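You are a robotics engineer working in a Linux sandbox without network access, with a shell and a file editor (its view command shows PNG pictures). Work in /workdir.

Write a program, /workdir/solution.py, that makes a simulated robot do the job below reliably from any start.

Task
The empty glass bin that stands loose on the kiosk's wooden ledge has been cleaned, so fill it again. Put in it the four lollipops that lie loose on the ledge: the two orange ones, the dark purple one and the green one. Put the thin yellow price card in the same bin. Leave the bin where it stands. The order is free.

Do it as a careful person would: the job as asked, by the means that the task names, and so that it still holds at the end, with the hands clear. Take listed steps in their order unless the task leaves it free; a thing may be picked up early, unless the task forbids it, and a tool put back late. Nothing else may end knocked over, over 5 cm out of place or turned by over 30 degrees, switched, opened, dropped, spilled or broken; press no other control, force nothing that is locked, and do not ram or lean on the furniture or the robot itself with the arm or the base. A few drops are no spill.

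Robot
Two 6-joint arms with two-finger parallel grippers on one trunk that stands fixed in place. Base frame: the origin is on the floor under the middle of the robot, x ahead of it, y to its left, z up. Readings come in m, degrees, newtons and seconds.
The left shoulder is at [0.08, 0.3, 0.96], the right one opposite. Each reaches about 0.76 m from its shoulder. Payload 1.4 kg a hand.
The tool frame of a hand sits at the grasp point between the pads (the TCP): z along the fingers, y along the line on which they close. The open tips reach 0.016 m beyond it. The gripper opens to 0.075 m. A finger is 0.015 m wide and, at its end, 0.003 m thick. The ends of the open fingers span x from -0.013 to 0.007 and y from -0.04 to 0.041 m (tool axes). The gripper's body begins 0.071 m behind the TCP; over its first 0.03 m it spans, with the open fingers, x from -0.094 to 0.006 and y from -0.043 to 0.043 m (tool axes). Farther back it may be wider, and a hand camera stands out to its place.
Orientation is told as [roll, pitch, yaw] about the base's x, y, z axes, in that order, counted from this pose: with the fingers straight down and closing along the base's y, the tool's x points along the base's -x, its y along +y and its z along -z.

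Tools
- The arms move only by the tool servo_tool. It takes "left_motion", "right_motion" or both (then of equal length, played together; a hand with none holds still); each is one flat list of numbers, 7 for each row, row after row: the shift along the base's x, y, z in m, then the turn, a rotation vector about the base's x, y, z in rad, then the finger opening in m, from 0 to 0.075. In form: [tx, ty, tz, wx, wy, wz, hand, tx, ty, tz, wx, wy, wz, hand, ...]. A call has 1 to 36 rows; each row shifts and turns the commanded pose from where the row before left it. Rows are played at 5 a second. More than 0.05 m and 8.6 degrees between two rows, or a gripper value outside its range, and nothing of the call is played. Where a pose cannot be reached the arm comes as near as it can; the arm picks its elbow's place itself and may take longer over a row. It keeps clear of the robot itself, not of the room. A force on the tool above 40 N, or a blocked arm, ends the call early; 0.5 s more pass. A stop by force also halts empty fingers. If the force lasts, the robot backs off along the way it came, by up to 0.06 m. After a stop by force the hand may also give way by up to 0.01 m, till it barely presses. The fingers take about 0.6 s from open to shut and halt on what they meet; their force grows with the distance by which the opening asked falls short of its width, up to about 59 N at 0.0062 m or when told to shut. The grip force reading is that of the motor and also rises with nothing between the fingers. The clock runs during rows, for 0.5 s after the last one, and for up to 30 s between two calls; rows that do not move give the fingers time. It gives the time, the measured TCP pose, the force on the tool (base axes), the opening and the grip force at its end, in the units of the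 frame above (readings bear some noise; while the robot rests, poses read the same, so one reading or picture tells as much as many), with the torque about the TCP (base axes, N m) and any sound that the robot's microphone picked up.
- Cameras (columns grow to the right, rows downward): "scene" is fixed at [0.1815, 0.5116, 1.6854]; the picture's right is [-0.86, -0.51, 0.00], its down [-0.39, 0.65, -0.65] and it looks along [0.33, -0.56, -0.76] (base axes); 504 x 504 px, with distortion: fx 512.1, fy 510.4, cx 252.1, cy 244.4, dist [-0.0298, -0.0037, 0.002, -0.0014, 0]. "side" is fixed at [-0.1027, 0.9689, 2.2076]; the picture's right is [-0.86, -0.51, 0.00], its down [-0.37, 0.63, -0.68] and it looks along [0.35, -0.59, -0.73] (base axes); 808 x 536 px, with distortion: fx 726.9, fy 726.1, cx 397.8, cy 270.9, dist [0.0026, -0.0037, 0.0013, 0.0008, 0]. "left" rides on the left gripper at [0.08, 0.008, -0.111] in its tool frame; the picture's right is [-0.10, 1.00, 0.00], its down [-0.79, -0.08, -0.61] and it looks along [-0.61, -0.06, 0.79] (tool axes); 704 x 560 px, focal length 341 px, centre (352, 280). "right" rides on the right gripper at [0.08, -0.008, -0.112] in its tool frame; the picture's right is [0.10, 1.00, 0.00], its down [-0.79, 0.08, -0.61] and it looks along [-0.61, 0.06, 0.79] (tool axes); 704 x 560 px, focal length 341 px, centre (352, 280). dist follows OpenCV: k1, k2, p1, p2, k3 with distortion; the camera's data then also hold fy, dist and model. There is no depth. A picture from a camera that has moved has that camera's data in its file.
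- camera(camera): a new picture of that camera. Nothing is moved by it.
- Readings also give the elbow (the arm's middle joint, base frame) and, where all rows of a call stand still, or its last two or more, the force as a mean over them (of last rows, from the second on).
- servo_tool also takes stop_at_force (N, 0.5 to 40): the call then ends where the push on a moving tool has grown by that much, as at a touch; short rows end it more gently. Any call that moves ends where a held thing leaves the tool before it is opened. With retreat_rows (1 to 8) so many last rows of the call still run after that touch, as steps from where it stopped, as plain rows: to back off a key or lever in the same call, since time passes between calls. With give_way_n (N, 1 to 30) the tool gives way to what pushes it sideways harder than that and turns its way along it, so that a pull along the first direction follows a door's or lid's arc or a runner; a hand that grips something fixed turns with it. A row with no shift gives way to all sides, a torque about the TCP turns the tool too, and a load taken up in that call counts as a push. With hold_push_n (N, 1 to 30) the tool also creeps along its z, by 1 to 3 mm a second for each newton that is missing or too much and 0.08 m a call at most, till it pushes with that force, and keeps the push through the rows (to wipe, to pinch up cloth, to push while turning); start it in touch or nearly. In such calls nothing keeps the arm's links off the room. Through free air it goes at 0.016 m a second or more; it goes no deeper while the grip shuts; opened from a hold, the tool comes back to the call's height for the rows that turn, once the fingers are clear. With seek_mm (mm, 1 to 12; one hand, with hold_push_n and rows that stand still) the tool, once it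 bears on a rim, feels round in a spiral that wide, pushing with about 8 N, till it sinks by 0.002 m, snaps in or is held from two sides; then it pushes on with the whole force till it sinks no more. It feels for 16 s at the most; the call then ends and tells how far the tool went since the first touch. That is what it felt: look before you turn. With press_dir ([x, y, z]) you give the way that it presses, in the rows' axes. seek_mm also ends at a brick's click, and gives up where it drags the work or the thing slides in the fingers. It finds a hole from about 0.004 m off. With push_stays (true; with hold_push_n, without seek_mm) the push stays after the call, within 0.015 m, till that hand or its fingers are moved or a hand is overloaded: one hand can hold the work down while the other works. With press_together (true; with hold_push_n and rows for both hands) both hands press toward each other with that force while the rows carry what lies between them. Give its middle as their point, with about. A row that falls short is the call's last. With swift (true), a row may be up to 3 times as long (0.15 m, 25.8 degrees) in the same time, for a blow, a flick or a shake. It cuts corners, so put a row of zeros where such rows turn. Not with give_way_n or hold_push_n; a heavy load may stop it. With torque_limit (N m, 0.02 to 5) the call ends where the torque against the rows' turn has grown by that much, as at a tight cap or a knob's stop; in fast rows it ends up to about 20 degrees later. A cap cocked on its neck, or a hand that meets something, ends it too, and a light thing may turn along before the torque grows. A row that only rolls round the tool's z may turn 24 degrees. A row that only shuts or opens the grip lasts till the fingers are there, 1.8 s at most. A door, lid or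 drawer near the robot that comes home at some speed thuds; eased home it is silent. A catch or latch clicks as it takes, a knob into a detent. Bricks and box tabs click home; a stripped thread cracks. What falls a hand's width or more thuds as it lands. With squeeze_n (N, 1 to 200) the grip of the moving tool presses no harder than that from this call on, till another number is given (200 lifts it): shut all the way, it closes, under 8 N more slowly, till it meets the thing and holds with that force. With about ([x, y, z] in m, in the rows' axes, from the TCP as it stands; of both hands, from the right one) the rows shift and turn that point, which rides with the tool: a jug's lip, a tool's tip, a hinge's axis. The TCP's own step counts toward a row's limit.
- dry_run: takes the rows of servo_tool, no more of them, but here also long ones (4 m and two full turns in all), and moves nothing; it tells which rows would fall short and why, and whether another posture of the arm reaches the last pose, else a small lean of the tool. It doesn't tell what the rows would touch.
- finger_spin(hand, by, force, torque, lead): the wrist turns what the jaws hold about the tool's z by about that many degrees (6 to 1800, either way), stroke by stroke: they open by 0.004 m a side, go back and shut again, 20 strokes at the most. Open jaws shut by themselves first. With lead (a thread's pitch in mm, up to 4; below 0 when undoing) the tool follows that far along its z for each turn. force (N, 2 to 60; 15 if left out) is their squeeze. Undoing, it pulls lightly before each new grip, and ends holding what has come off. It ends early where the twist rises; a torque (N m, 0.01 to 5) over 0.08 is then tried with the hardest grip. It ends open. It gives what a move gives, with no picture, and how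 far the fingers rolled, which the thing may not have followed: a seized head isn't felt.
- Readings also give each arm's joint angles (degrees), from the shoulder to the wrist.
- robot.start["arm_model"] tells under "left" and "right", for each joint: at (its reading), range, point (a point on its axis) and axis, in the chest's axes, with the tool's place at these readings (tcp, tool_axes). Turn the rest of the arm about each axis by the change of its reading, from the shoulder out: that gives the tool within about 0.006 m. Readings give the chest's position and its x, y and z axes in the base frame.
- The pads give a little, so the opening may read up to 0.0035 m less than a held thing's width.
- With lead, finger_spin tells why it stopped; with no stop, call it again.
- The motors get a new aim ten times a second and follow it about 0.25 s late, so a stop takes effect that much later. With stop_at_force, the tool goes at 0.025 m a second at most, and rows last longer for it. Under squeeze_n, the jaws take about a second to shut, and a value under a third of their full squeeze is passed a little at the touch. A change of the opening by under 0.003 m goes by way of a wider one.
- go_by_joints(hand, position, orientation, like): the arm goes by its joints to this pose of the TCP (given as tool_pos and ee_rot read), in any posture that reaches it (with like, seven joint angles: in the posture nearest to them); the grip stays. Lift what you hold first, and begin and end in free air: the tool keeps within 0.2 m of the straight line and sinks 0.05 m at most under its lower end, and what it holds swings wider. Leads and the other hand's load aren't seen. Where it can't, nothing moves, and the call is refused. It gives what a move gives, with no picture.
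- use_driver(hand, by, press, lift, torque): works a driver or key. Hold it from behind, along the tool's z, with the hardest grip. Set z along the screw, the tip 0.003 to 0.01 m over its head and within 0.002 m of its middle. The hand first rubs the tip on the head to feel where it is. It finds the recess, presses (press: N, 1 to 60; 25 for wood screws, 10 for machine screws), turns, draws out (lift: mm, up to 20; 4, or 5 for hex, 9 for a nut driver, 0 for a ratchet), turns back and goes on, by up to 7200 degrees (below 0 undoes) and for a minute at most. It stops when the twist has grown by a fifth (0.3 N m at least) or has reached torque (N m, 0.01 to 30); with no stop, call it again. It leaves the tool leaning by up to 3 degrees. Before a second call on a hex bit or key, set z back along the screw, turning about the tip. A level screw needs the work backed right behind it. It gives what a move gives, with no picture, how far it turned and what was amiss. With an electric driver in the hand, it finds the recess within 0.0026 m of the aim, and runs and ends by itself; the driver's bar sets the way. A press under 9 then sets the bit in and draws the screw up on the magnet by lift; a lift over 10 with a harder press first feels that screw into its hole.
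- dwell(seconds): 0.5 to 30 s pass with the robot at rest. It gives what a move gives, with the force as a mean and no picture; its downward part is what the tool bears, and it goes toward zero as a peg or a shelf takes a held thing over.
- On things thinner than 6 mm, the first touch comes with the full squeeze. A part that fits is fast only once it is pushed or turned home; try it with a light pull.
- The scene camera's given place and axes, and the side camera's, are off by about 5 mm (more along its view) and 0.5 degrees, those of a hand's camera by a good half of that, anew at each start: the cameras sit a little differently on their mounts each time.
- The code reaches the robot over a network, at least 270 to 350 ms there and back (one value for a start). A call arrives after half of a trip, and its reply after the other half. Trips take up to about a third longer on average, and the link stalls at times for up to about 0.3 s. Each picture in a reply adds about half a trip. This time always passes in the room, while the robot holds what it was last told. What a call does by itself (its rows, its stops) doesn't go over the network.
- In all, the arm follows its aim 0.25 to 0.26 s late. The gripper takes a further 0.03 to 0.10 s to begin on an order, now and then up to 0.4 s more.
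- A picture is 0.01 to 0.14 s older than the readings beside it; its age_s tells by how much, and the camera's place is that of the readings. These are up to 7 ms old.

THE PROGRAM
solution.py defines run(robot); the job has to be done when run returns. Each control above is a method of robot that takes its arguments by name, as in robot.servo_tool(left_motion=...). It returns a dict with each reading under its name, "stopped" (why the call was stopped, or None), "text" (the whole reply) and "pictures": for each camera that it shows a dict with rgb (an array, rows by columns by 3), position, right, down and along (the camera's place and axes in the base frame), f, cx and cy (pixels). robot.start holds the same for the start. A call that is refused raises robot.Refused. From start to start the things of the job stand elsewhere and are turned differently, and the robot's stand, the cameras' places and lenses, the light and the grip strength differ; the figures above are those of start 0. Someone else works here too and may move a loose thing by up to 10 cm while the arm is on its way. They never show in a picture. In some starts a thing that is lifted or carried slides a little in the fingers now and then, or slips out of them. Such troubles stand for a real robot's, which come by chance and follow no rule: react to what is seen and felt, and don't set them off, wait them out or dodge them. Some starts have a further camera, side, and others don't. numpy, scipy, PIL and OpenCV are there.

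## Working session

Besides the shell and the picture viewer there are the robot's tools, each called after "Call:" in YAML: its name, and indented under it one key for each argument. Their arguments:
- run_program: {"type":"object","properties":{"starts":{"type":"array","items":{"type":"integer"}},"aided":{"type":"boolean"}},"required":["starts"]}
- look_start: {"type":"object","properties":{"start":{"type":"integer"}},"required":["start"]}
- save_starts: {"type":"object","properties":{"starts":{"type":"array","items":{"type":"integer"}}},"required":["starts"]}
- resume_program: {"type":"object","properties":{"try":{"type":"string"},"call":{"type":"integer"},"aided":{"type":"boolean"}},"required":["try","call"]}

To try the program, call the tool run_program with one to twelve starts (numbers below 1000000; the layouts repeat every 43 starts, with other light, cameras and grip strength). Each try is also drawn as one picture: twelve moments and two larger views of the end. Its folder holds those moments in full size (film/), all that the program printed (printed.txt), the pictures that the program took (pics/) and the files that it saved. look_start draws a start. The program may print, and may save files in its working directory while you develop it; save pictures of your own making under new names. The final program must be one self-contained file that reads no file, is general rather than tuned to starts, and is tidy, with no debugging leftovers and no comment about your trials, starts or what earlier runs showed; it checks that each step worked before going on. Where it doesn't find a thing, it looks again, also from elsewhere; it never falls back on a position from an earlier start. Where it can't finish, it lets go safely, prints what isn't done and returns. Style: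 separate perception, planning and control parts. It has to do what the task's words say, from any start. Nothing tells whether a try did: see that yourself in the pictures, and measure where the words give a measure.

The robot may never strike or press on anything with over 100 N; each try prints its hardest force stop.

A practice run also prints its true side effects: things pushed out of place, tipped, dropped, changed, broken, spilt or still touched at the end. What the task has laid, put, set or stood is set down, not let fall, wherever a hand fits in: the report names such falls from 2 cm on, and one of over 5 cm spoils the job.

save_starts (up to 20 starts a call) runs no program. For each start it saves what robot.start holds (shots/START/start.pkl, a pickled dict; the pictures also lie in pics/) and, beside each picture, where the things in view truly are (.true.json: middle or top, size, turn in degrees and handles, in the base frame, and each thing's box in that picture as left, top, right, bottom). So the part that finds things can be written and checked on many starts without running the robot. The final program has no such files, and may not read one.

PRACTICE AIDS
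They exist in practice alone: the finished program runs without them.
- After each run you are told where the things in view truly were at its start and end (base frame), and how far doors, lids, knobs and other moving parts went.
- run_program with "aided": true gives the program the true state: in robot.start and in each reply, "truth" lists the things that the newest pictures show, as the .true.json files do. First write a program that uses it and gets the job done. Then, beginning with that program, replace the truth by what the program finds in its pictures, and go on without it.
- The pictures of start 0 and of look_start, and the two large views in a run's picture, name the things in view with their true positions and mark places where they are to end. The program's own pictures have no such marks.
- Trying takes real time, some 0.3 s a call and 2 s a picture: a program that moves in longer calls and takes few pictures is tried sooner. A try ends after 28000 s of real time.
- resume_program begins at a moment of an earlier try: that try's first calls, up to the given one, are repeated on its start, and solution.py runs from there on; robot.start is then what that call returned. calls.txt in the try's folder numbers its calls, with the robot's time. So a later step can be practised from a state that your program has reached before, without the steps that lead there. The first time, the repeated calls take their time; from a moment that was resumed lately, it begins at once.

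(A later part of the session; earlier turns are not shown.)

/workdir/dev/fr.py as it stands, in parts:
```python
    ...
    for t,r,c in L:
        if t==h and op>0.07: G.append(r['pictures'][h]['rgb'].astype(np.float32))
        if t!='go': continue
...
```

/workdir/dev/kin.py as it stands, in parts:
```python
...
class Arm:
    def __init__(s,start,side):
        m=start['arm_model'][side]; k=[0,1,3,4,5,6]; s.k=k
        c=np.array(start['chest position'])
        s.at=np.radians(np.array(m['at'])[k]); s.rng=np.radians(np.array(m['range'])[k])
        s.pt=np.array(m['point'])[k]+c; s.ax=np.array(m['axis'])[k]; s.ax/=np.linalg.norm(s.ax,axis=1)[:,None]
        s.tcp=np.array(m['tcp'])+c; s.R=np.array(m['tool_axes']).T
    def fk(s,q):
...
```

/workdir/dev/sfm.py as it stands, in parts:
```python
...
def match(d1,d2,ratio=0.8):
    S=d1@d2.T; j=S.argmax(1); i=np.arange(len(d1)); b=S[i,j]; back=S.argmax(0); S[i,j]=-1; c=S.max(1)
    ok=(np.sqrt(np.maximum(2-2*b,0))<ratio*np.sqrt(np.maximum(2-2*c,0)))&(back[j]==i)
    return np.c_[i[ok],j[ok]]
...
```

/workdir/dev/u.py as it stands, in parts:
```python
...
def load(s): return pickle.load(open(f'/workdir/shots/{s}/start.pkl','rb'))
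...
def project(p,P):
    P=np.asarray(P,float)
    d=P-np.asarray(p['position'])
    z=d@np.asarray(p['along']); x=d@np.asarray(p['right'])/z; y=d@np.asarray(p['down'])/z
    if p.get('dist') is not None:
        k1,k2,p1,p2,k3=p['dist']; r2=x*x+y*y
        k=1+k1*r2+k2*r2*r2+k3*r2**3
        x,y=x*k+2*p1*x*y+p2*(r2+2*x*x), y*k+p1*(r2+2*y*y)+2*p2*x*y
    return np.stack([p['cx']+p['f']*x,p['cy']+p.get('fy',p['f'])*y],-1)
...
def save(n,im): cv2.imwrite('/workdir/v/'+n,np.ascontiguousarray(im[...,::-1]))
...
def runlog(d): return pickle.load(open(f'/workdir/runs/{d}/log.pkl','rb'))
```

View /workdir/v/a.png

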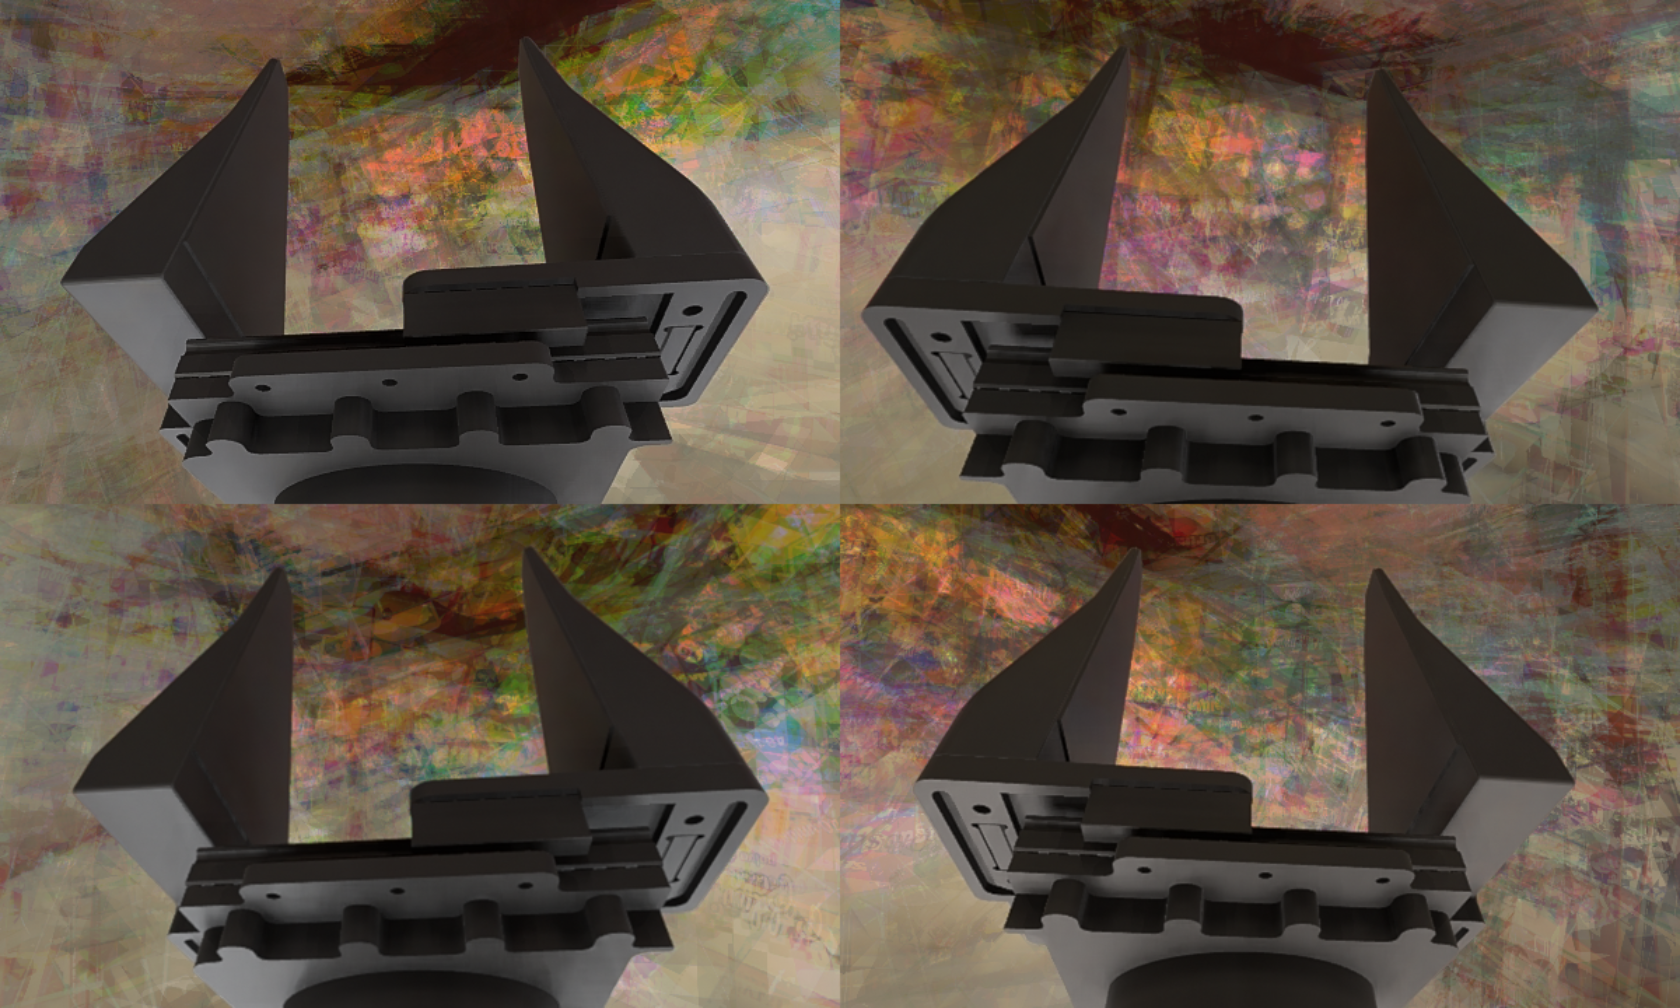

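```bash
mkdir -p /workdir/src; cd /workdir/src; cat > a_geometry.py <<'E'
"""Fill the loose glass bin on the kiosk's ledge with four lollipops and the price card.

Parts: geometry and kinematics, perception, planning, control, and the job itself.
Lengths are in m and poses are 4 x 4 matrices. Angles are in rad, except where a
hand's attitude is given as (azimuth, tilt, roll) in degrees.
"""
import itertools
from dataclasses import dataclass, field

import cv2
import numpy as np
from scipy.optimize import least_squares
from scipy.spatial.transform import Rotation

HANDS = ("left", "right")
SIDE = {"left": 1.0, "right": -1.0}
WIDE_OPEN = 0.075


# ======================================================================================
# Geometry and kinematics
# ======================================================================================

UP = np.array([0.0, 0.0, 1.0])
FINGERS_DOWN = np.diag([-1.0, 1.0, -1.0])


def turn(axis, angle):
    """Rotation matrices about the axis 0, 1 or 2, for an array of angles."""
    angle = np.asarray(angle, float)
    i, j = (axis + 1) % 3, (axis + 2) % 3
    matrix = np.zeros(angle.shape + (3, 3))
    matrix[..., axis, axis] = 1.0
    matrix[..., i, i] = matrix[..., j, j] = np.cos(angle)
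    matrix[..., j, i] = np.sin(angle)
    matrix[..., i, j] = -np.sin(angle)
    return matrix


def make_pose(rotation, position):
    rotation, position = np.asarray(rotation, float), np.asarray(position, float)
    pose = np.zeros(np.broadcast_shapes(rotation.shape[:-2], position.shape[:-1]) + (4, 4))
    pose[..., :3, :3], pose[..., :3, 3], pose[..., 3, 3] = rotation, position, 1.0
    return pose


def attitude(azimuth, tilt, roll=0.0):
    """Fingers leaning `tilt` from straight down toward `azimuth`, rolled about themselves."""
    return (turn(2, np.radians(azimuth)) @ turn(1, -np.radians(tilt))
            @ FINGERS_DOWN @ turn(2, np.radians(roll)))


def place_points(pose, points):
    """Points (..., n, 3) given in a pose's frame, in the frame that the pose is given in."""
    return np.asarray(points) @ np.swapaxes(pose[..., :3, :3], -1, -2) + pose[..., None, :3, 3]


def shifted(pose, shift):
    return make_pose(pose[..., :3, :3], pose[..., :3, 3] + shift)


def nudged(pose, step):
    """The pose shifted by step[:3] and turned about its own origin by step[3:]."""
    return make_pose(Rotation.from_rotvec(step[3:]).as_matrix() @ pose[:3, :3], pose[:3, 3] + step[:3])


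def step_between(start, end):
    """The step with which `nudged` takes one pose to the other."""
    spin = Rotation.from_matrix(end[:3, :3] @ start[:3, :3].T).as_rotvec()
    return np.concatenate([end[:3, 3] - start[:3, 3], spin])


def straight_line(start, end, count):
    """`count` poses evenly on the way, the last of them `end`."""
    step = step_between(start, end)
    return np.array([nudged(start, step * (i + 1) / count) for i in range(count)])


def unit(vectors):
    return vectors / np.maximum(np.linalg.norm(vectors, axis=-1, keepdims=True), 1e-12)


def heading(angle):
    angle = np.asarray(angle, float)
    return np.stack([np.cos(angle), np.sin(angle), np.zeros_like(angle)], -1)


def grid(*axes):
    """Every combination of the axes' values, one in each row."""
    return np.stack(np.meshgrid(*axes, indexing="ij"), -1).reshape(-1, len(axes))


def tool_reading(reply, hand):
    spin = Rotation.from_euler("xyz", reply[f"{hand}_ee_rot"], degrees=True).as_matrix()
    return make_pose(spin @ FINGERS_DOWN, reply[f"{hand}_tool_pos"])


def camera_reading(picture):
    axes = np.stack([picture["right"], picture["down"], picture["along"]], 1)
    return make_pose(Rotation.from_matrix(axes).as_matrix(), picture["position"])


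class Arm:
    """One arm's kinematics, and how its true poses differ from the ones it reads.

    The joints are base yaw, shoulder, elbow bend, wrist pitch, wrist yaw and roll.
    `errors` holds six joint offsets, a shift and turn of the arm's base, and a shift
    and turn of the camera on the hand.
    """

    ERROR_SPREAD = np.concatenate([np.radians([1.0, 1.0, 1.0, 3.5, 3.5, 3.5]), [0.012] * 3,
                                   np.radians([0.5] * 3), [0.003] * 3, np.radians([0.3] * 3)])
    LEAST_BEND = np.radians(12.0)

    def __init__(self, start, hand):
        model = start["arm_model"][hand]
        used = [0, 1, 3, 4, 5, 6]
        points = np.array(model["point"])[used]
        tcp, tool_axes = np.array(model["tcp"]), np.array(model["tool_axes"])
        roll_axis = tool_axes[2]
        wrist = points[5] + roll_axis * (roll_axis @ (points[4] - points[5]))
        self.hand = hand
        self.base = np.array([*points[0, :2], points[1, 2]]) + start["chest position"]
        self.shoulder_out = np.linalg.norm(points[1, :2] - points[0, :2])
        self.links = np.linalg.norm(np.diff([points[1], points[2], points[3], wrist], axis=0), axis=1)
        self.tcp_from_wrist = tool_axes @ (tcp - wrist)
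        self.errors = np.zeros(18)
        self.mount = np.linalg.inv(tool_reading(start, hand)) @ camera_reading(start["pictures"][hand])

        travel = np.radians(np.array(model["range"])[used] - np.array(model["at"])[used, None])
        upper, fore = unit(points[2] - points[1]), unit(points[3] - points[2])
        self.elbow_zero = np.radians(model["at"][3]) - np.arccos(upper @ fore)
        self.limits = self.joints(make_pose(tool_axes.T, tcp + start["chest position"]))[:, None] + travel
        self.limits[0] = np.radians([-90.0, 90.0])
        self.limits[2, 0] = self.LEAST_BEND

    def skeleton(self, joints):
        """The elbow, the wrist's pitch joint and the wrist's middle, for joints (..., 6)."""
        lean = np.cumsum(joints[..., 1:4], -1) + [0.0, 0.0, self.elbow_zero]
        out = self.shoulder_out + np.cumsum(self.links * np.sin(lean), -1)
        rise = np.cumsum(self.links * np.cos(lean), -1)
        return self.base + out[..., None] * heading(joints[..., :1]) + rise[..., None] * UP

    def pose(self, joints):
        pitch = joints[..., 1:4].sum(-1) + self.elbow_zero
        rotation = (turn(2, joints[..., 0]) @ turn(1, pitch)
                    @ turn(0, joints[..., 4]) @ turn(2, joints[..., 5]))
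        return make_pose(rotation, self.skeleton(joints)[..., 2, :] + rotation @ self.tcp_from_wrist)

    def joints(self, pose):
        """Joint angles for poses (..., 4, 4); a pose too far away gets a straight elbow."""
        wrist = pose[..., :3, 3] - pose[..., :3, :3] @ self.tcp_from_wrist - self.base
        yaw = np.arctan2(wrist[..., 1], wrist[..., 0])
        local = turn(2, -yaw) @ pose[..., :3, :3]
        pitch = np.arctan2(local[..., 0, 2], local[..., 2, 2]) % (2 * np.pi)
        upper, fore, last = self.links
        out = np.hypot(wrist[..., 0], wrist[..., 1]) - self.shoulder_out - last * np.sin(pitch)
        rise = wrist[..., 2] - last * np.cos(pitch)
        bend = np.arccos(np.clip((out ** 2 + rise ** 2 - upper ** 2 - fore ** 2) / (2 * upper * fore), -1, 1))
        shoulder = np.arctan2(out, rise) - np.arctan2(fore * np.sin(bend), upper + fore * np.cos(bend))
        return np.stack([yaw, shoulder, bend, pitch - shoulder - bend - self.elbow_zero,
                         -np.arcsin(np.clip(local[..., 1, 2], -1, 1)),
                         np.arctan2(local[..., 1, 0], local[..., 1, 1])], -1)

    def base_error(self, errors):
        rotation = Rotation.from_rotvec(errors[9:12]).as_matrix()
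        return make_pose(rotation, self.base + errors[6:9] - rotation @ self.base)

    def true_pose(self, joints, errors=None):
        """Where the tool truly is when the arm reads these joint angles."""
        errors = self.errors if errors is None else errors
        return self.base_error(errors) @ self.pose(joints + errors[:6])

    def true_mount(self, errors=None):
        return nudged(self.mount, (self.errors if errors is None else errors)[12:])

    def joints_for(self, pose):
        """The joint readings at which the tool truly has these poses."""
        return self.joints(np.linalg.inv(self.base_error(self.errors)) @ pose) - self.errors[:6]

    def slack(self, pose):
        """How far the joint nearest to its end stays from it, for true poses; below 0 out of reach."""
        joints = self.joints_for(pose)
        return np.minimum(joints - self.limits[:, 0], self.limits[:, 1] - joints).min(-1)
E
cd ../dev; cat > t1.py <<'E'
from u import *
exec(open('/workdir/src/a_geometry.py').read())
np.set_printoptions(linewidth=200,suppress=True,precision=4)
for s in (0,2):
  d=load(s); L=runlog(f'005_start{s}')
  for h in HANDS:
    a=Arm(d,h); print(a.base,a.shoulder_out,a.links,a.tcp_from_wrist,np.degrees(a.elbow_zero),np.degrees(a.limits).round().tolist())
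    for t,r,c in L[20:90:16]:
        if t!='go': continue
        T=tool_reading(r,h); q=a.joints(T); print('  ',np.degrees(q).round(1),r[h+'_joint angles'],abs(a.pose(q)-T).max().round(5))
E
python t1.py
```

```text
[0.06   0.3001 0.9601] 0.020000249998437525 [0.264  0.2523 0.074 ] [ 0.044  -0.      0.1663] 13.758973925943097 [[-90.0, 90.0], [-88.0, 118.0], [12.0, 161.0], [-88.0, 88.0], [-89.0, 87.0], [-117.0, 119.0]]
   [-21.1  36.2  12.2  78.    9.5  16. ] [21.1, 36.6, 0.0, 25.2, 78.5, 80.5, -16.0] 0.0
   [-22.7  21.2  40.7  57.1  13.8  36.2] [22.7, 21.2, 0.0, 54.4, 57.1, 76.2, -36.2] 0.0
   [-0.3  0.8 63.  77.2 -0.7 -0.5] [0.3, 0.8, 0.0, 76.6, 77.3, 90.7, 0.6] 0.0
   [-0.2  0.8 63.  77.4 -0.7 -0.6] [0.2, 0.7, 0.0, 76.8, 77.4, 90.7, 0.6] 0.0
   [-0.2  0.6 63.2 77.3 -0.7 -0.6] [0.2, 0.6, 0.0, 76.9, 77.4, 90.6, 0.5] 0.0
[ 0.06   -0.2999  0.9601] 0.020000249998437525 [0.2639 0.2522 0.074 ] [0.044  0.     0.1663] 13.761780390081176 [[-90.0, 90.0], [-88.0, 118.0], [12.0, 161.0], [-88.0, 88.0], [-88.0, 88.0], [-118.0, 118.0]]
   [-0.   0.9 63.2 77.9 -0.1 -0. ] [0.0, 0.9, 0.0, 77.0, 77.9, 89.9, -0.1] 0.0
   [-0.1  0.7 63.2 77.8 -0.1 -0.1] [-0.1, 0.8, 0.0, 76.9, 77.8, 89.9, -0.1] 0.0
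   [ 13.9  13.2  58.7  53.  -16.3 -13.6] [13.9, 13.2, 0.0, 72.4, 53.1, 73.7, -13.6] 0.0
   [14.3 39.7 14.7 77.9  1.1 20.3] [14.4, 39.8, 0.0, 28.2, 78.0, 91.2, 20.4] 0.0
   [ 30.6  21.3  60.3  40.7   4.4 -75.7] [30.6, 21.3, 0.0, 74.1, 40.7, 94.4, -75.6] 0.0
[0.06   0.3001 0.96  ] 0.020000249998437525 [0.264  0.2523 0.074 ] [ 0.044  -0.      0.1663] 13.77517212343935 [[-90.0, 90.0], [-88.0, 118.0], [12.0, 161.0], [-88.0, 88.0], [-87.0, 89.0], [-117.0, 119.0]]
   [-20.3   4.5  59.5  58.1  11.1 -14.9] [20.2, 4.4, 0.0, 73.4, 58.1, 78.9, 14.9] 0.0
   [-12.   -5.5  79.3  46.5  14.9  24.2] [12.0, -5.5, 0.0, 93.1, 46.4, 75.1, -24.2] 0.0
   [ 0.2  1.4 62.3 77.5 -0.2  0.1] [-0.2, 1.4, 0.0, 76.0, 77.5, 90.3, -0.1] 0.0
   [ 0.2  1.3 62.5 77.5 -0.2  0.1] [-0.2, 1.3, 0.0, 76.2, 77.6, 90.2, -0.1] 0.0
   [ 0.2  1.2 62.5 77.6 -0.3  0.1] [-0.2, 1.2, 0.0, 76.2, 77.6, 90.2, -0.2] 0.0
[ 0.06   -0.2999  0.96  ] 0.020000249998437525 [0.264  0.2522 0.074 ] [0.0441 0.     0.1663] 13.774189293523285 [[-90.0, 90.0], [-88.0, 118.0], [12.0, 161.0], [-88.0, 88.0], [-88.0, 88.0], [-118.0, 118.0]]
   [-0.   1.  63.1 78.1 -0.2 -0.1] [0.0, 1.0, 0.0, 76.8, 78.1, 89.9, -0.1] 0.0
   [-0.   0.9 62.9 78.2 -0.2 -0.1] [0.0, 0.9, 0.0, 76.7, 78.1, 89.9, -0.1] 0.0
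   [ 35.5  16.5  43.3  66.2  -9.9 -23.7] [35.5, 16.5, 0.0, 57.2, 66.1, 80.1, -23.7] 0.0
   [22.4  5.7 47.5 77.3 15.4 53.9] [22.5, 5.7, 0.0, 61.4, 77.2, 105.3, 53.9] 0.0
   [ 23.3   3.9  67.1  59.1  -7.6 -51. ] [23.3, 4.0, 0.0, 80.9, 59.1, 82.4, -51.0] 0.0
```

```bash
cd /workdir/dev; cat > t2.py <<'E'
from u import *
exec(open('/workdir/src/a_geometry.py').read())
np.set_printoptions(linewidth=200,suppress=True,precision=1)
ims=[]
MF={(0,'left'):[-1,2.6,-1.7],(0,'right'):[-.2,-.9,1.3],(2,'left'):[-1,2,.3],(2,'right'):[1.2,0,-.6],(8,'left'):[2.3,0,-4.1],(8,'right'):[-2.4,-1.7,2.7],(13,'left'):[1.7,1.1,-2.5],(13,'right'):[4.6,-2.5,-5.2]}
for s in (0,2,8,13):
  d=load(s); L=runlog(f'005_start{s}')
  for h in HANDS:
    a=Arm(d,h); G=[]
    for t,r,c in L:
        if t=='go': op=r[h+'_opening']
        if t==h and op>0.07: G.append(r['pictures'][h]['rgb'])
    G=np.log(np.array([cv2.GaussianBlur(g,(0,0),0.7) for g in G[9:]],np.float32)+12)
    m=G.mean(-1,keepdims=True)
    ch=np.sqrt((G-m).var(0).sum(-1))+0.3*m[...,0].std(0)
    M=shifted(a.mount,np.array(MF[s,h])*1e-3)
    tips=[]
    for sg in(-1,1):
        P=np.linalg.inv(a.mount)@[0,sg*0.0385,0.016,1]; u=(P[:2]/P[2]*340.7+[351.5,279.5]).round().astype(int)
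        w=ch[u[1]-22:u[1]+34,u[0]-28:u[0]+28]; w8=np.clip(w*500,0,255).astype(np.uint8)
        th=(np.percentile(w,8)+np.median(w))/2
        n,lab,st,_=cv2.connectedComponentsWithStats(cv2.morphologyEx((w<th).astype(np.uint8),cv2.MORPH_OPEN,np.ones((3,3))))
        k=np.bincount(lab[-1][lab[-1]>0]).argmax(); ys,xs=np.where(lab==k); t=ys<ys.min()+3
        tip=np.array([xs[t].mean(),ys.min()-0.5]); im=cv2.resize(cv2.cvtColor(w8,cv2.COLOR_GRAY2RGB),None,fx=3,fy=3,interpolation=0); cv2.circle(im,tuple((tip*3+1).astype(int)),2,(255,0,0),-1); ims.append(im)
        tip+=u-[28,22]; r=M[:3,:3]@np.r_[(tip-[351.5,279.5])/340.7,1]
        tips.append(M[:3,3]+r*(0.016-M[2,3])/r[2])
    print(s,h,np.array(tips).ravel()*1e3)
save('a.png',np.vstack([np.hstack(ims[:8]),np.hstack(ims[8:])]))
E
python t2.py
```

```text
0 left [  4.1 -39.2  16.    4.3  40.   16. ]
0 right [  4.8 -39.6  16.    4.5  39.8  16. ]
2 left [  3.6 -40.2  16.    4.3  39.8  16. ]
2 right [  3.5 -40.   16.    4.1  40.   16. ]
8 left [  5.5 -40.7  16.    6.3  38.9  16. ]
8 right [  5.8 -39.2  16.    4.8  40.   16. ]
13 left [  4.6 -41.1  16.    4.   38.8  16. ]
13 right [  4.8 -39.2  16.    4.2  40.1  16. ]
```

View /workdir/v/a.png

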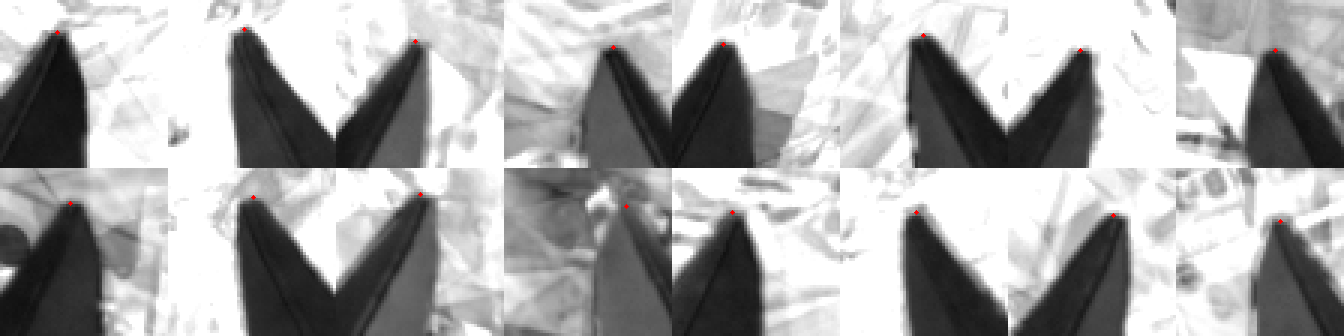

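```bash
cd /workdir/src; cat > b_views.py <<'E'


# ======================================================================================
# Perception: pictures and self-calibration
# ======================================================================================

# Corners of one finger in the tool frame, with y counted outward from its pad.
FINGER = np.array([[0.006, 0.0, 0.016], [-0.005, 0.0, 0.016], [0.006, 0.003, 0.016], [-0.005, 0.003, 0.016],
                   [0.007, 0.0, -0.070], [0.007, 0.029, -0.062], [0.007, 0.029, -0.070],
                   [-0.090, 0.0, -0.062], [-0.090, 0.029, -0.062], [-0.090, 0.029, -0.070]])
FINGERTIP = np.array([0.0046, 0.0022, 0.016])
PALM = grid([-0.094, 0.008], [-0.05, 0.05], [-0.100, -0.061])


def finger_points(points, opening, side):
    """Points of one finger in the tool frame, for the finger on that side of y."""
    return (points + [0.0, opening / 2, 0.0]) * [1.0, side, 1.0]


class View:
    """A picture from a hand's camera, with the best estimate of where it was taken."""

    def __init__(self, picture, arm, opening):
        self.arm, self.opening = arm, opening
        self.rgb = np.ascontiguousarray(picture["rgb"])
        self.focal = float(picture["f"])
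        self.centre = np.array([picture["cx"], picture["cy"]]) - 0.5
        self.joints = arm.joints(camera_reading(picture) @ np.linalg.inv(arm.mount))
        self.wobble = np.zeros(6)
        self.locate()

    def predicted(self, errors):
        return self.arm.true_pose(self.joints, errors) @ self.arm.true_mount(errors)

    def locate(self):
        self.pose = nudged(self.predicted(self.arm.errors), self.wobble)
        self.tool = self.pose @ np.linalg.inv(self.arm.true_mount())
        self.clear = np.ones(self.rgb.shape[:2], np.uint8)
        for part in (finger_points(FINGER, self.opening, 1), finger_points(FINGER, self.opening, -1), PALM):
            corners = self.project(place_points(self.tool, part))[0]
            cv2.fillConvexPoly(self.clear, cv2.convexHull(corners.astype(np.int32)), 0)
        self.clear = cv2.erode(self.clear, np.ones((5, 5), np.uint8))

    @property
    def position(self):
        return self.pose[:3, 3]

    def project(self, points, pose=None):
        """Pixels and depths of points (..., 3)."""
        pose = self.pose if pose is None else pose
        local = (points - pose[:3, 3]) @ pose[:3, :3]
        depth = np.maximum(local[..., 2], 1e-3)
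        return self.centre + self.focal * local[..., :2] / depth[..., None], depth

    def rays(self, pixels):
        flat = (pixels - self.centre) / self.focal
        return unit(np.concatenate([flat, np.ones_like(flat[..., :1])], -1)) @ self.pose[:3, :3].T

    def sees(self, pixels):
        """1 where the pixel is in the picture and not behind the hand's own fingers."""
        return sample(self.clear, pixels, cv2.INTER_NEAREST).astype(np.float32)


def sample(image, pixels, how=cv2.INTER_LINEAR):
    """An image's values at pixels (..., 2); 0 outside it."""
    flat = np.clip(pixels.reshape(-1, 2), -1e4, 1e4).astype(np.float32)
    width = 4096
    padded = np.concatenate([flat, np.zeros((width - len(flat) % width, 2), np.float32)])
    values = cv2.remap(image, padded.reshape(-1, width, 2), None, how)
    return values.reshape((-1,) + image.shape[2:])[:len(flat)].reshape(pixels.shape[:-1] + image.shape[2:])


def slope(function, at, step=1e-5):
    """The Jacobian of a function, by differences."""
    base = function(at)
    return np.stack([(function(at + step * axis) - base) / step for axis in np.eye(len(at))], -1)


def landmarks(view):
    """Pixels and descriptors of the distinctive spots in a view."""
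    grey = cv2.cvtColor(view.rgb, cv2.COLOR_RGB2GRAY)
    spots, codes = cv2.SIFT_create(1500, contrastThreshold=0.02).detectAndCompute(
        grey, cv2.erode(view.clear, np.ones((13, 13), np.uint8)))
    return np.array([spot.pt for spot in spots]) - 0.25, np.sqrt(codes / (codes.sum(1, keepdims=True) + 1e-9))


def match_landmarks(codes_a, codes_b):
    """Indices of the spots that are clearly each other's best match."""
    distance = np.sqrt(np.maximum(2 - 2 * codes_a @ codes_b.T, 0))
    rows, best = np.arange(len(codes_a)), distance.argmin(1)
    mutual = distance.argmin(0)[best] == rows
    nearest = distance[rows, best]
    distance[rows, best] = np.inf
    good = mutual & (nearest < 0.75 * distance.min(1))
    return rows[good], best[good]


def find_fingertips(views):
    """The open fingertips (tool frame) with their pixels: they alone stay the same in all views."""
    stack = np.log(np.array([cv2.GaussianBlur(view.rgb, (0, 0), 0.7) for view in views], np.float32) + 12)
    light = stack.mean(-1, keepdims=True)
    change = np.sqrt((stack - light).var(0).sum(-1)) + 0.3 * light[..., 0].std(0)
    found = []
    for side in (1, -1):
        tip = finger_points(FINGERTIP, WIDE_OPEN, side)
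        column, row = views[0].project(tip, views[0].arm.mount)[0].astype(int) - [28, 24]
        patch = change[row:row + 58, column:column + 56]
        still = (patch < (np.percentile(patch, 8) + np.median(patch)) / 2).astype(np.uint8)
        labels = cv2.connectedComponents(cv2.morphologyEx(still, cv2.MORPH_OPEN, np.ones((3, 3))))[1]
        if labels[-1].any():
            rows, columns = np.nonzero(labels == np.bincount(labels[-1][labels[-1] > 0]).argmax())
            found.append((tip, np.array([column + columns[rows < rows.min() + 3].mean(), row + rows.min() - 0.5])))
    return found


class Calibration:
    """Finds both arms' errors from spots that are seen in several views."""

    WOBBLE = np.array([0.0008] * 3 + [np.radians(0.15)] * 3)

    def __init__(self, arms, views):
        self.arms, self.views = list(arms.values()), views
        self.fingertips = [find_fingertips([view for view in views if view.arm is arm]) for arm in self.arms]
        spots = [landmarks(view) for view in views]
        self.pairs = []
        for i, j in itertools.combinations(range(len(views)), 2):
            a, b = match_landmarks(spots[i][1], spots[j][1])
            if len(a) >= 10:
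                self.pairs.append((i, j, spots[i][0][a], spots[j][0][b]))

    def solve(self):
        """Fits the errors; gives the share of matched spots that then agree."""
        for tolerance in np.repeat([0.05, 0.025, 0.012, 0.006, 0.003, 0.002], 3):
            misses = self.improve(tolerance)
        return float(np.mean(np.abs(misses) < 0.004))

    def improve(self, tolerance):
        """One Gauss-Newton step on the arms' errors and each view's own small wobble."""
        count = len(self.views)
        hessian, gradient, misses = self.ray_equations(tolerance)
        to_poses = np.zeros((6 * count, 36 + 6 * count))
        to_poses[:, 36:] = np.eye(6 * count)
        for i, view in enumerate(self.views):
            first, now = 18 * self.arms.index(view.arm), view.predicted(view.arm.errors)
            to_poses[6 * i:6 * i + 6, first:first + 18] = slope(
                lambda errors: step_between(now, view.predicted(errors)), view.arm.errors)
        state = np.concatenate([arm.errors for arm in self.arms] + [view.wobble for view in self.views])
        stiffness = np.concatenate([Arm.ERROR_SPREAD] * 2 + [self.WOBBLE] * count) ** -2.0
        hessian = to_poses.T @ hessian @ to_poses + np.diag(stiffness)
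        gradient = to_poses.T @ gradient + stiffness * state
        for k, arm in enumerate(self.arms):
            own = slice(18 * k, 18 * k + 18)
            for tip, pixel in self.fingertips[k]:
                def off(errors):
                    return self.views[0].project(tip, arm.true_mount(errors))[0] - pixel
                miss, jacobian = off(arm.errors), slope(off, arm.errors)
                weight = 1 / (1 + miss @ miss / (1500 * tolerance) ** 2)
                hessian[own, own] += weight * jacobian.T @ jacobian
                gradient[own] += weight * jacobian.T @ miss
        state = state - np.linalg.solve(hessian, gradient)
        for k, arm in enumerate(self.arms):
            arm.errors = state[18 * k:18 * k + 18]
        for view, wobble in zip(self.views, state[36:].reshape(-1, 6)):
            view.wobble = wobble
            view.locate()
        return misses

    def ray_equations(self, tolerance):
        """Normal equations, in the views' poses, for the rays to one spot to meet."""
        size = 6 * len(self.views)
        hessian, gradient, misses = np.zeros((size, size)), np.zeros(size), []
        for i, j, pixels_a, pixels_b in self.pairs:
            a, b = self.views[i].rays(pixels_a), self.views[j].rays(pixels_b)
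            baseline = self.views[j].position - self.views[i].position
            along = unit(baseline)
            normal, turn_a, turn_b = np.cross(a, b), np.cross(b, along), np.cross(along, a)
            scale = np.sqrt((turn_a ** 2 + turn_b ** 2).sum(1) + 1e-4)
            miss = normal @ along / scale
            by_shift = (normal - np.outer(normal @ along, along)) / np.linalg.norm(baseline)
            jacobian = np.hstack([-by_shift, np.cross(a, turn_a), by_shift, np.cross(b, turn_b)]) / scale[:, None]
            weight = (1 + (miss / tolerance) ** 2) ** -2 / (2 * tolerance) ** 2
            both = np.r_[6 * i:6 * i + 6, 6 * j:6 * j + 6]
            hessian[np.ix_(both, both)] += jacobian.T @ (jacobian * weight[:, None])
            gradient[both] += jacobian.T @ (miss * weight)
            misses.append(miss)
        return hessian, gradient, np.concatenate(misses)
E
cat > e_control.py <<'E'


# ======================================================================================
# Control
# ======================================================================================

class Interrupted(Exception):
    """A move ended before its time: the hand met something, or what it held got away."""


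class Rig:
    """Moves the hands to true poses and takes pictures."""

    def __init__(self, robot):
        self.robot, self.reply = robot, robot.start
        self.arms = {hand: Arm(robot.start, hand) for hand in HANDS}
        self.asked_opening = {hand: WIDE_OPEN for hand in HANDS}

    def joints(self, hand):
        return self.arms[hand].joints(tool_reading(self.reply, hand))

    def pose(self, hand):
        return self.arms[hand].true_pose(self.joints(hand))

    def opening(self, hand):
        return self.reply[f"{hand}_opening"]

    def look(self, hand):
        return View(self.robot.camera(camera=hand)["pictures"][hand], self.arms[hand], self.opening(hand))

    def play(self, hand, steps, **options):
        """Sends steps (n, 6) of the commanded pose to the arm."""
        rows = np.column_stack([steps, np.full(len(steps), self.asked_opening[hand])])
        for first in range(0, len(rows), 36):
            motion = {f"{hand}_motion": rows[first:first + 36].ravel().tolist()}
            self.reply = self.robot.servo_tool(**motion, **options)
            if self.reply["stopped"]:
                raise Interrupted(self.reply["stopped"])

    def move(self, hand, poses, stride=0.025, opening=None, **options):
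        """Goes through true poses, straight in the joints from each to the next."""
        arm = self.arms[hand]
        if opening is not None:
            self.asked_opening[hand] = float(opening)
        corners = np.vstack([self.joints(hand), arm.joints_for(np.reshape(poses, (-1, 4, 4)))])
        readings = arm.pose(joint_path(arm, corners, stride))
        self.play(hand, [step_between(a, b) for a, b in zip(readings, readings[1:])], **options)

    def settle(self, hand, pose, within=0.0015, tries=3):
        """Takes out what the joints' friction left of the way to a pose; gives what remains."""
        for _ in range(tries):
            left = step_between(self.pose(hand), pose)
            if np.linalg.norm(left[:3]) < within and np.linalg.norm(left[3:]) < 12 * within:
                break
            self.move(hand, pose, stride=0.006)
        return np.linalg.norm(pose[:3, 3] - self.pose(hand)[:3, 3])

    def grip(self, hand, opening, rows=3, **options):
        self.asked_opening[hand] = float(opening)
        self.play(hand, np.zeros((rows, 6)), **options)
        return self.opening(hand)


def joint_path(arm, corners, stride):
    """Joint angles along straight pieces between the corners, at most `stride` of tool travel apart."""
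    fine = np.vstack([corners[:1]] + [np.linspace(a, b, 21)[1:] for a, b in zip(corners, corners[1:])])
    poses = arm.pose(fine)
    shift = np.linalg.norm(np.diff(poses[:, :3, 3], axis=0), axis=1)
    spin = Rotation.from_matrix(poses[1:, :3, :3] @ np.swapaxes(poses[:-1, :3, :3], 1, 2)).magnitude()
    progress = np.concatenate([[0.0], np.cumsum(np.maximum(shift / stride, spin / min(0.12, 6 * stride)) + 1e-9)])
    marks = np.linspace(0.0, progress[-1], int(np.ceil(progress[-1])) + 1)
    return np.stack([np.interp(marks, progress, column) for column in fine.T], 1)
E
cat > ../dev/rec.py <<'E'


import pickle
class Rec:
    """development recorder"""
    def __init__(s,robot): s.r=robot; s.start=robot.start; s.Refused=robot.Refused; s.log=[]; s.notes=[]
    def __getattr__(s,name):
        def call(**kw):
            r=getattr(s.r,name)(**kw)
            c=dict(r); c['pictures']={k:{a:b for a,b in p.items() if a!='rgb'} for k,p in r.get('pictures',{}).items()}
            s.log.append((name,kw,c)); return r
        return call
    def save(s):
        st=dict(s.start); st['pictures']={k:{a:b for a,b in p.items() if a!='rgb'} for k,p in st['pictures'].items()}
        pickle.dump((st,s.log,s.notes),open('rec.pkl','wb'))
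def run(robot):
    r=Rec(robot)
    try: main(r)
    finally: r.save()
E
cat > ../dev/e3.py <<'E'

def side_pose(hand, x, y, z, inward, tilt, roll=0.0):
    s = SIDE[hand]
    return make_pose(attitude(-s * inward, tilt, s * roll), [x, s * y, z])
PARK=(0.32,0.30,1.04,0,8)
SURVEY=[(0.42,0.20,1.12,10,25,0),(0.52,0.17,1.13,0,33,0),(0.52,0.13,1.11,10,33,65),(0.50,0.03,1.10,30,33,0),
        (0.53,0.07,1.11,25,38,-70),(0.52,0.12,1.09,35,52,10),(0.40,0.15,1.04,-5,60,0),(0.39,0.19,1.02,5,85,-85)]
def main(robot):
    rig=Rig(robot); views=[]
    for h in HANDS: rig.move(h,side_pose(h,*PARK))
    robot.camera(camera='scene')
    for h in HANDS:
        for p in SURVEY:
            rig.move(h,side_pose(h,*p)); views.append(rig.look(h))
        rig.move(h,side_pose(h,*PARK))
    import time; t=time.time()
    c=Calibration(rig.arms,views); print(c.solve(),time.time()-t)
E
cd ../dev; cat > t3.py <<'E'
from u import *
import time
exec(open('/workdir/src/a_geometry.py').read()); exec(open('/workdir/src/b_views.py').read()); exec(open('/workdir/src/e_control.py').read()); exec(open('e3.py').read())
np.set_printoptions(linewidth=200,suppress=True,precision=1)
for s in range(60):
    d=load(s)
    for h in HANDS:
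        p=d['pictures'][h]; m=Arm(d,h).mount[:3,3]*1e3
        if p['f']!=340.7 or 'dist' in p or p['rgb'].shape!=(560,704,3) or abs(m-[80,SIDE[h]*8,-111.5]).max()>1.5: print(s,h,p['f'],p.keys(),m)
d=load(0)
for h in HANDS:
    a=Arm(d,h); P=np.array([side_pose(h,*p) for p in [PARK]+SURVEY+[PARK]]); print(np.degrees(a.slack(P)))
    T=a.pose(joint_path(a,a.joints(P),0.025)); pts=np.vstack([place_points(T,x).reshape(-1,3) for x in (PALM,finger_points(FINGER,.075,1),finger_points(FINGER,.075,-1),np.array([[0.1,0,-0.125]]))])
    o=pts[pts[:,0]>0.43]; print(len(T),pts.max(0)*1e3,pts.min(0)*1e3,o.min(0)*1e3,o.max(0)*1e3)
GT=pickle.load(open('gt.pkl','rb'))
for s in (0,2,8,13):
    d=load(s); L=runlog(f'005_start{s}'); arms={h:Arm(d,h) for h in HANDS}; V=[]
    for t,r,c in L:
        if t=='go': last=r
        if t in HANDS: V.append(View(r['pictures'][t],arms[t],last[t+'_opening']))
    G=[g for g in GT if g['run']==f'005_start{s}']
    use=[i+k for k in(0,22) for i in (1,2,3,5,6,17,18,19)]
    t0=time.time(); c=Calibration(arms,[V[i] for i in use]); t1=time.time(); a=c.solve(); print(s,a,len(c.pairs),t1-t0,time.time()-t1)
    for v in V: v.locate()
    A=np.array([v.position for v in V]); Bp=np.array([g['Ct'] for g in G])
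    Q=Rotation.from_matrix([g['Rt']@v.pose[:3,:3].T for g,v in zip(G,V)]); Qm=Q.mean()
    e=(Bp-Bp.mean(0))-Qm.apply(A-A.mean(0))
    print('  gauge',(Bp-A).mean(0)*1e3,np.degrees(Qm.as_rotvec()),'res',e.std(0)*1e3,abs(e).max(0)*1e3,np.degrees((Q*Qm.inv()).as_rotvec().std(0))*10,[arms[h].errors[12:15]*1e3 for h in HANDS])
E
python t3.py
```

```text
[  6.    0.9 -12.  -12.  -12.    9.7  49.3  53.7   7.7   6. ]
89 [ 588.   366.5 1254.4] [203.6 -37.2 941.3] [430.  -37.2 976.7] [ 588.   339.  1254.4]
[  6.    0.9 -12.  -12.  -12.    9.6  49.3  53.1   7.7   6. ]
89 [ 588.    37.2 1254.4] [ 203.6 -366.5  941.3] [ 430.  -339.   976.7] [ 588.    37.2 1254.4]
0 0.7263661747108098 117 6.533375024795532 5.438223361968994
  gauge [-9.3 -6.5  1. ] [-0.2 -0.1 -0.6] res [0.3 0.8 0.4] [0.7 2.4 1. ] [0.6 0.8 1.2] [array([-0.5,  2.3, -2.2]), array([-0. , -0.6,  1.1])]
2 0.687402799377916 108 5.556740760803223 5.062428712844849
  gauge [13.8  2.3 -0.5] [ 0.4 -0.4  0.7] res [0.7 0.9 0.8] [2.5 2.8 2. ] [0.9 1.  1.4] [array([-0.8,  1.9,  0.4]), array([ 2.3,  0.2, -1.2])]
8 0.731212540341171 109 5.825965881347656 4.8175458908081055
  gauge [ 8.  -4.9 -6.5] [ 0.5  0.2 -0.3] res [0.6 0.8 0.8] [2.  1.7 3.4] [0.9 1.3 1.7] [array([ 1.9,  0.7, -4.8]), array([-3. , -1. ,  1.6])]
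13 0.7418788410886743 116 5.8958024978637695 6.236372470855713
  gauge [ 4.5 -0.5 -2.4] [-0.1 -0.3 -0.2] res [0.7 1.9 0.7] [2.8 3.  2.2] [1.  1.1 1.6] [array([ 1.5,  2.2, -2.5]), array([ 4.7, -2.7, -6.2])]
```

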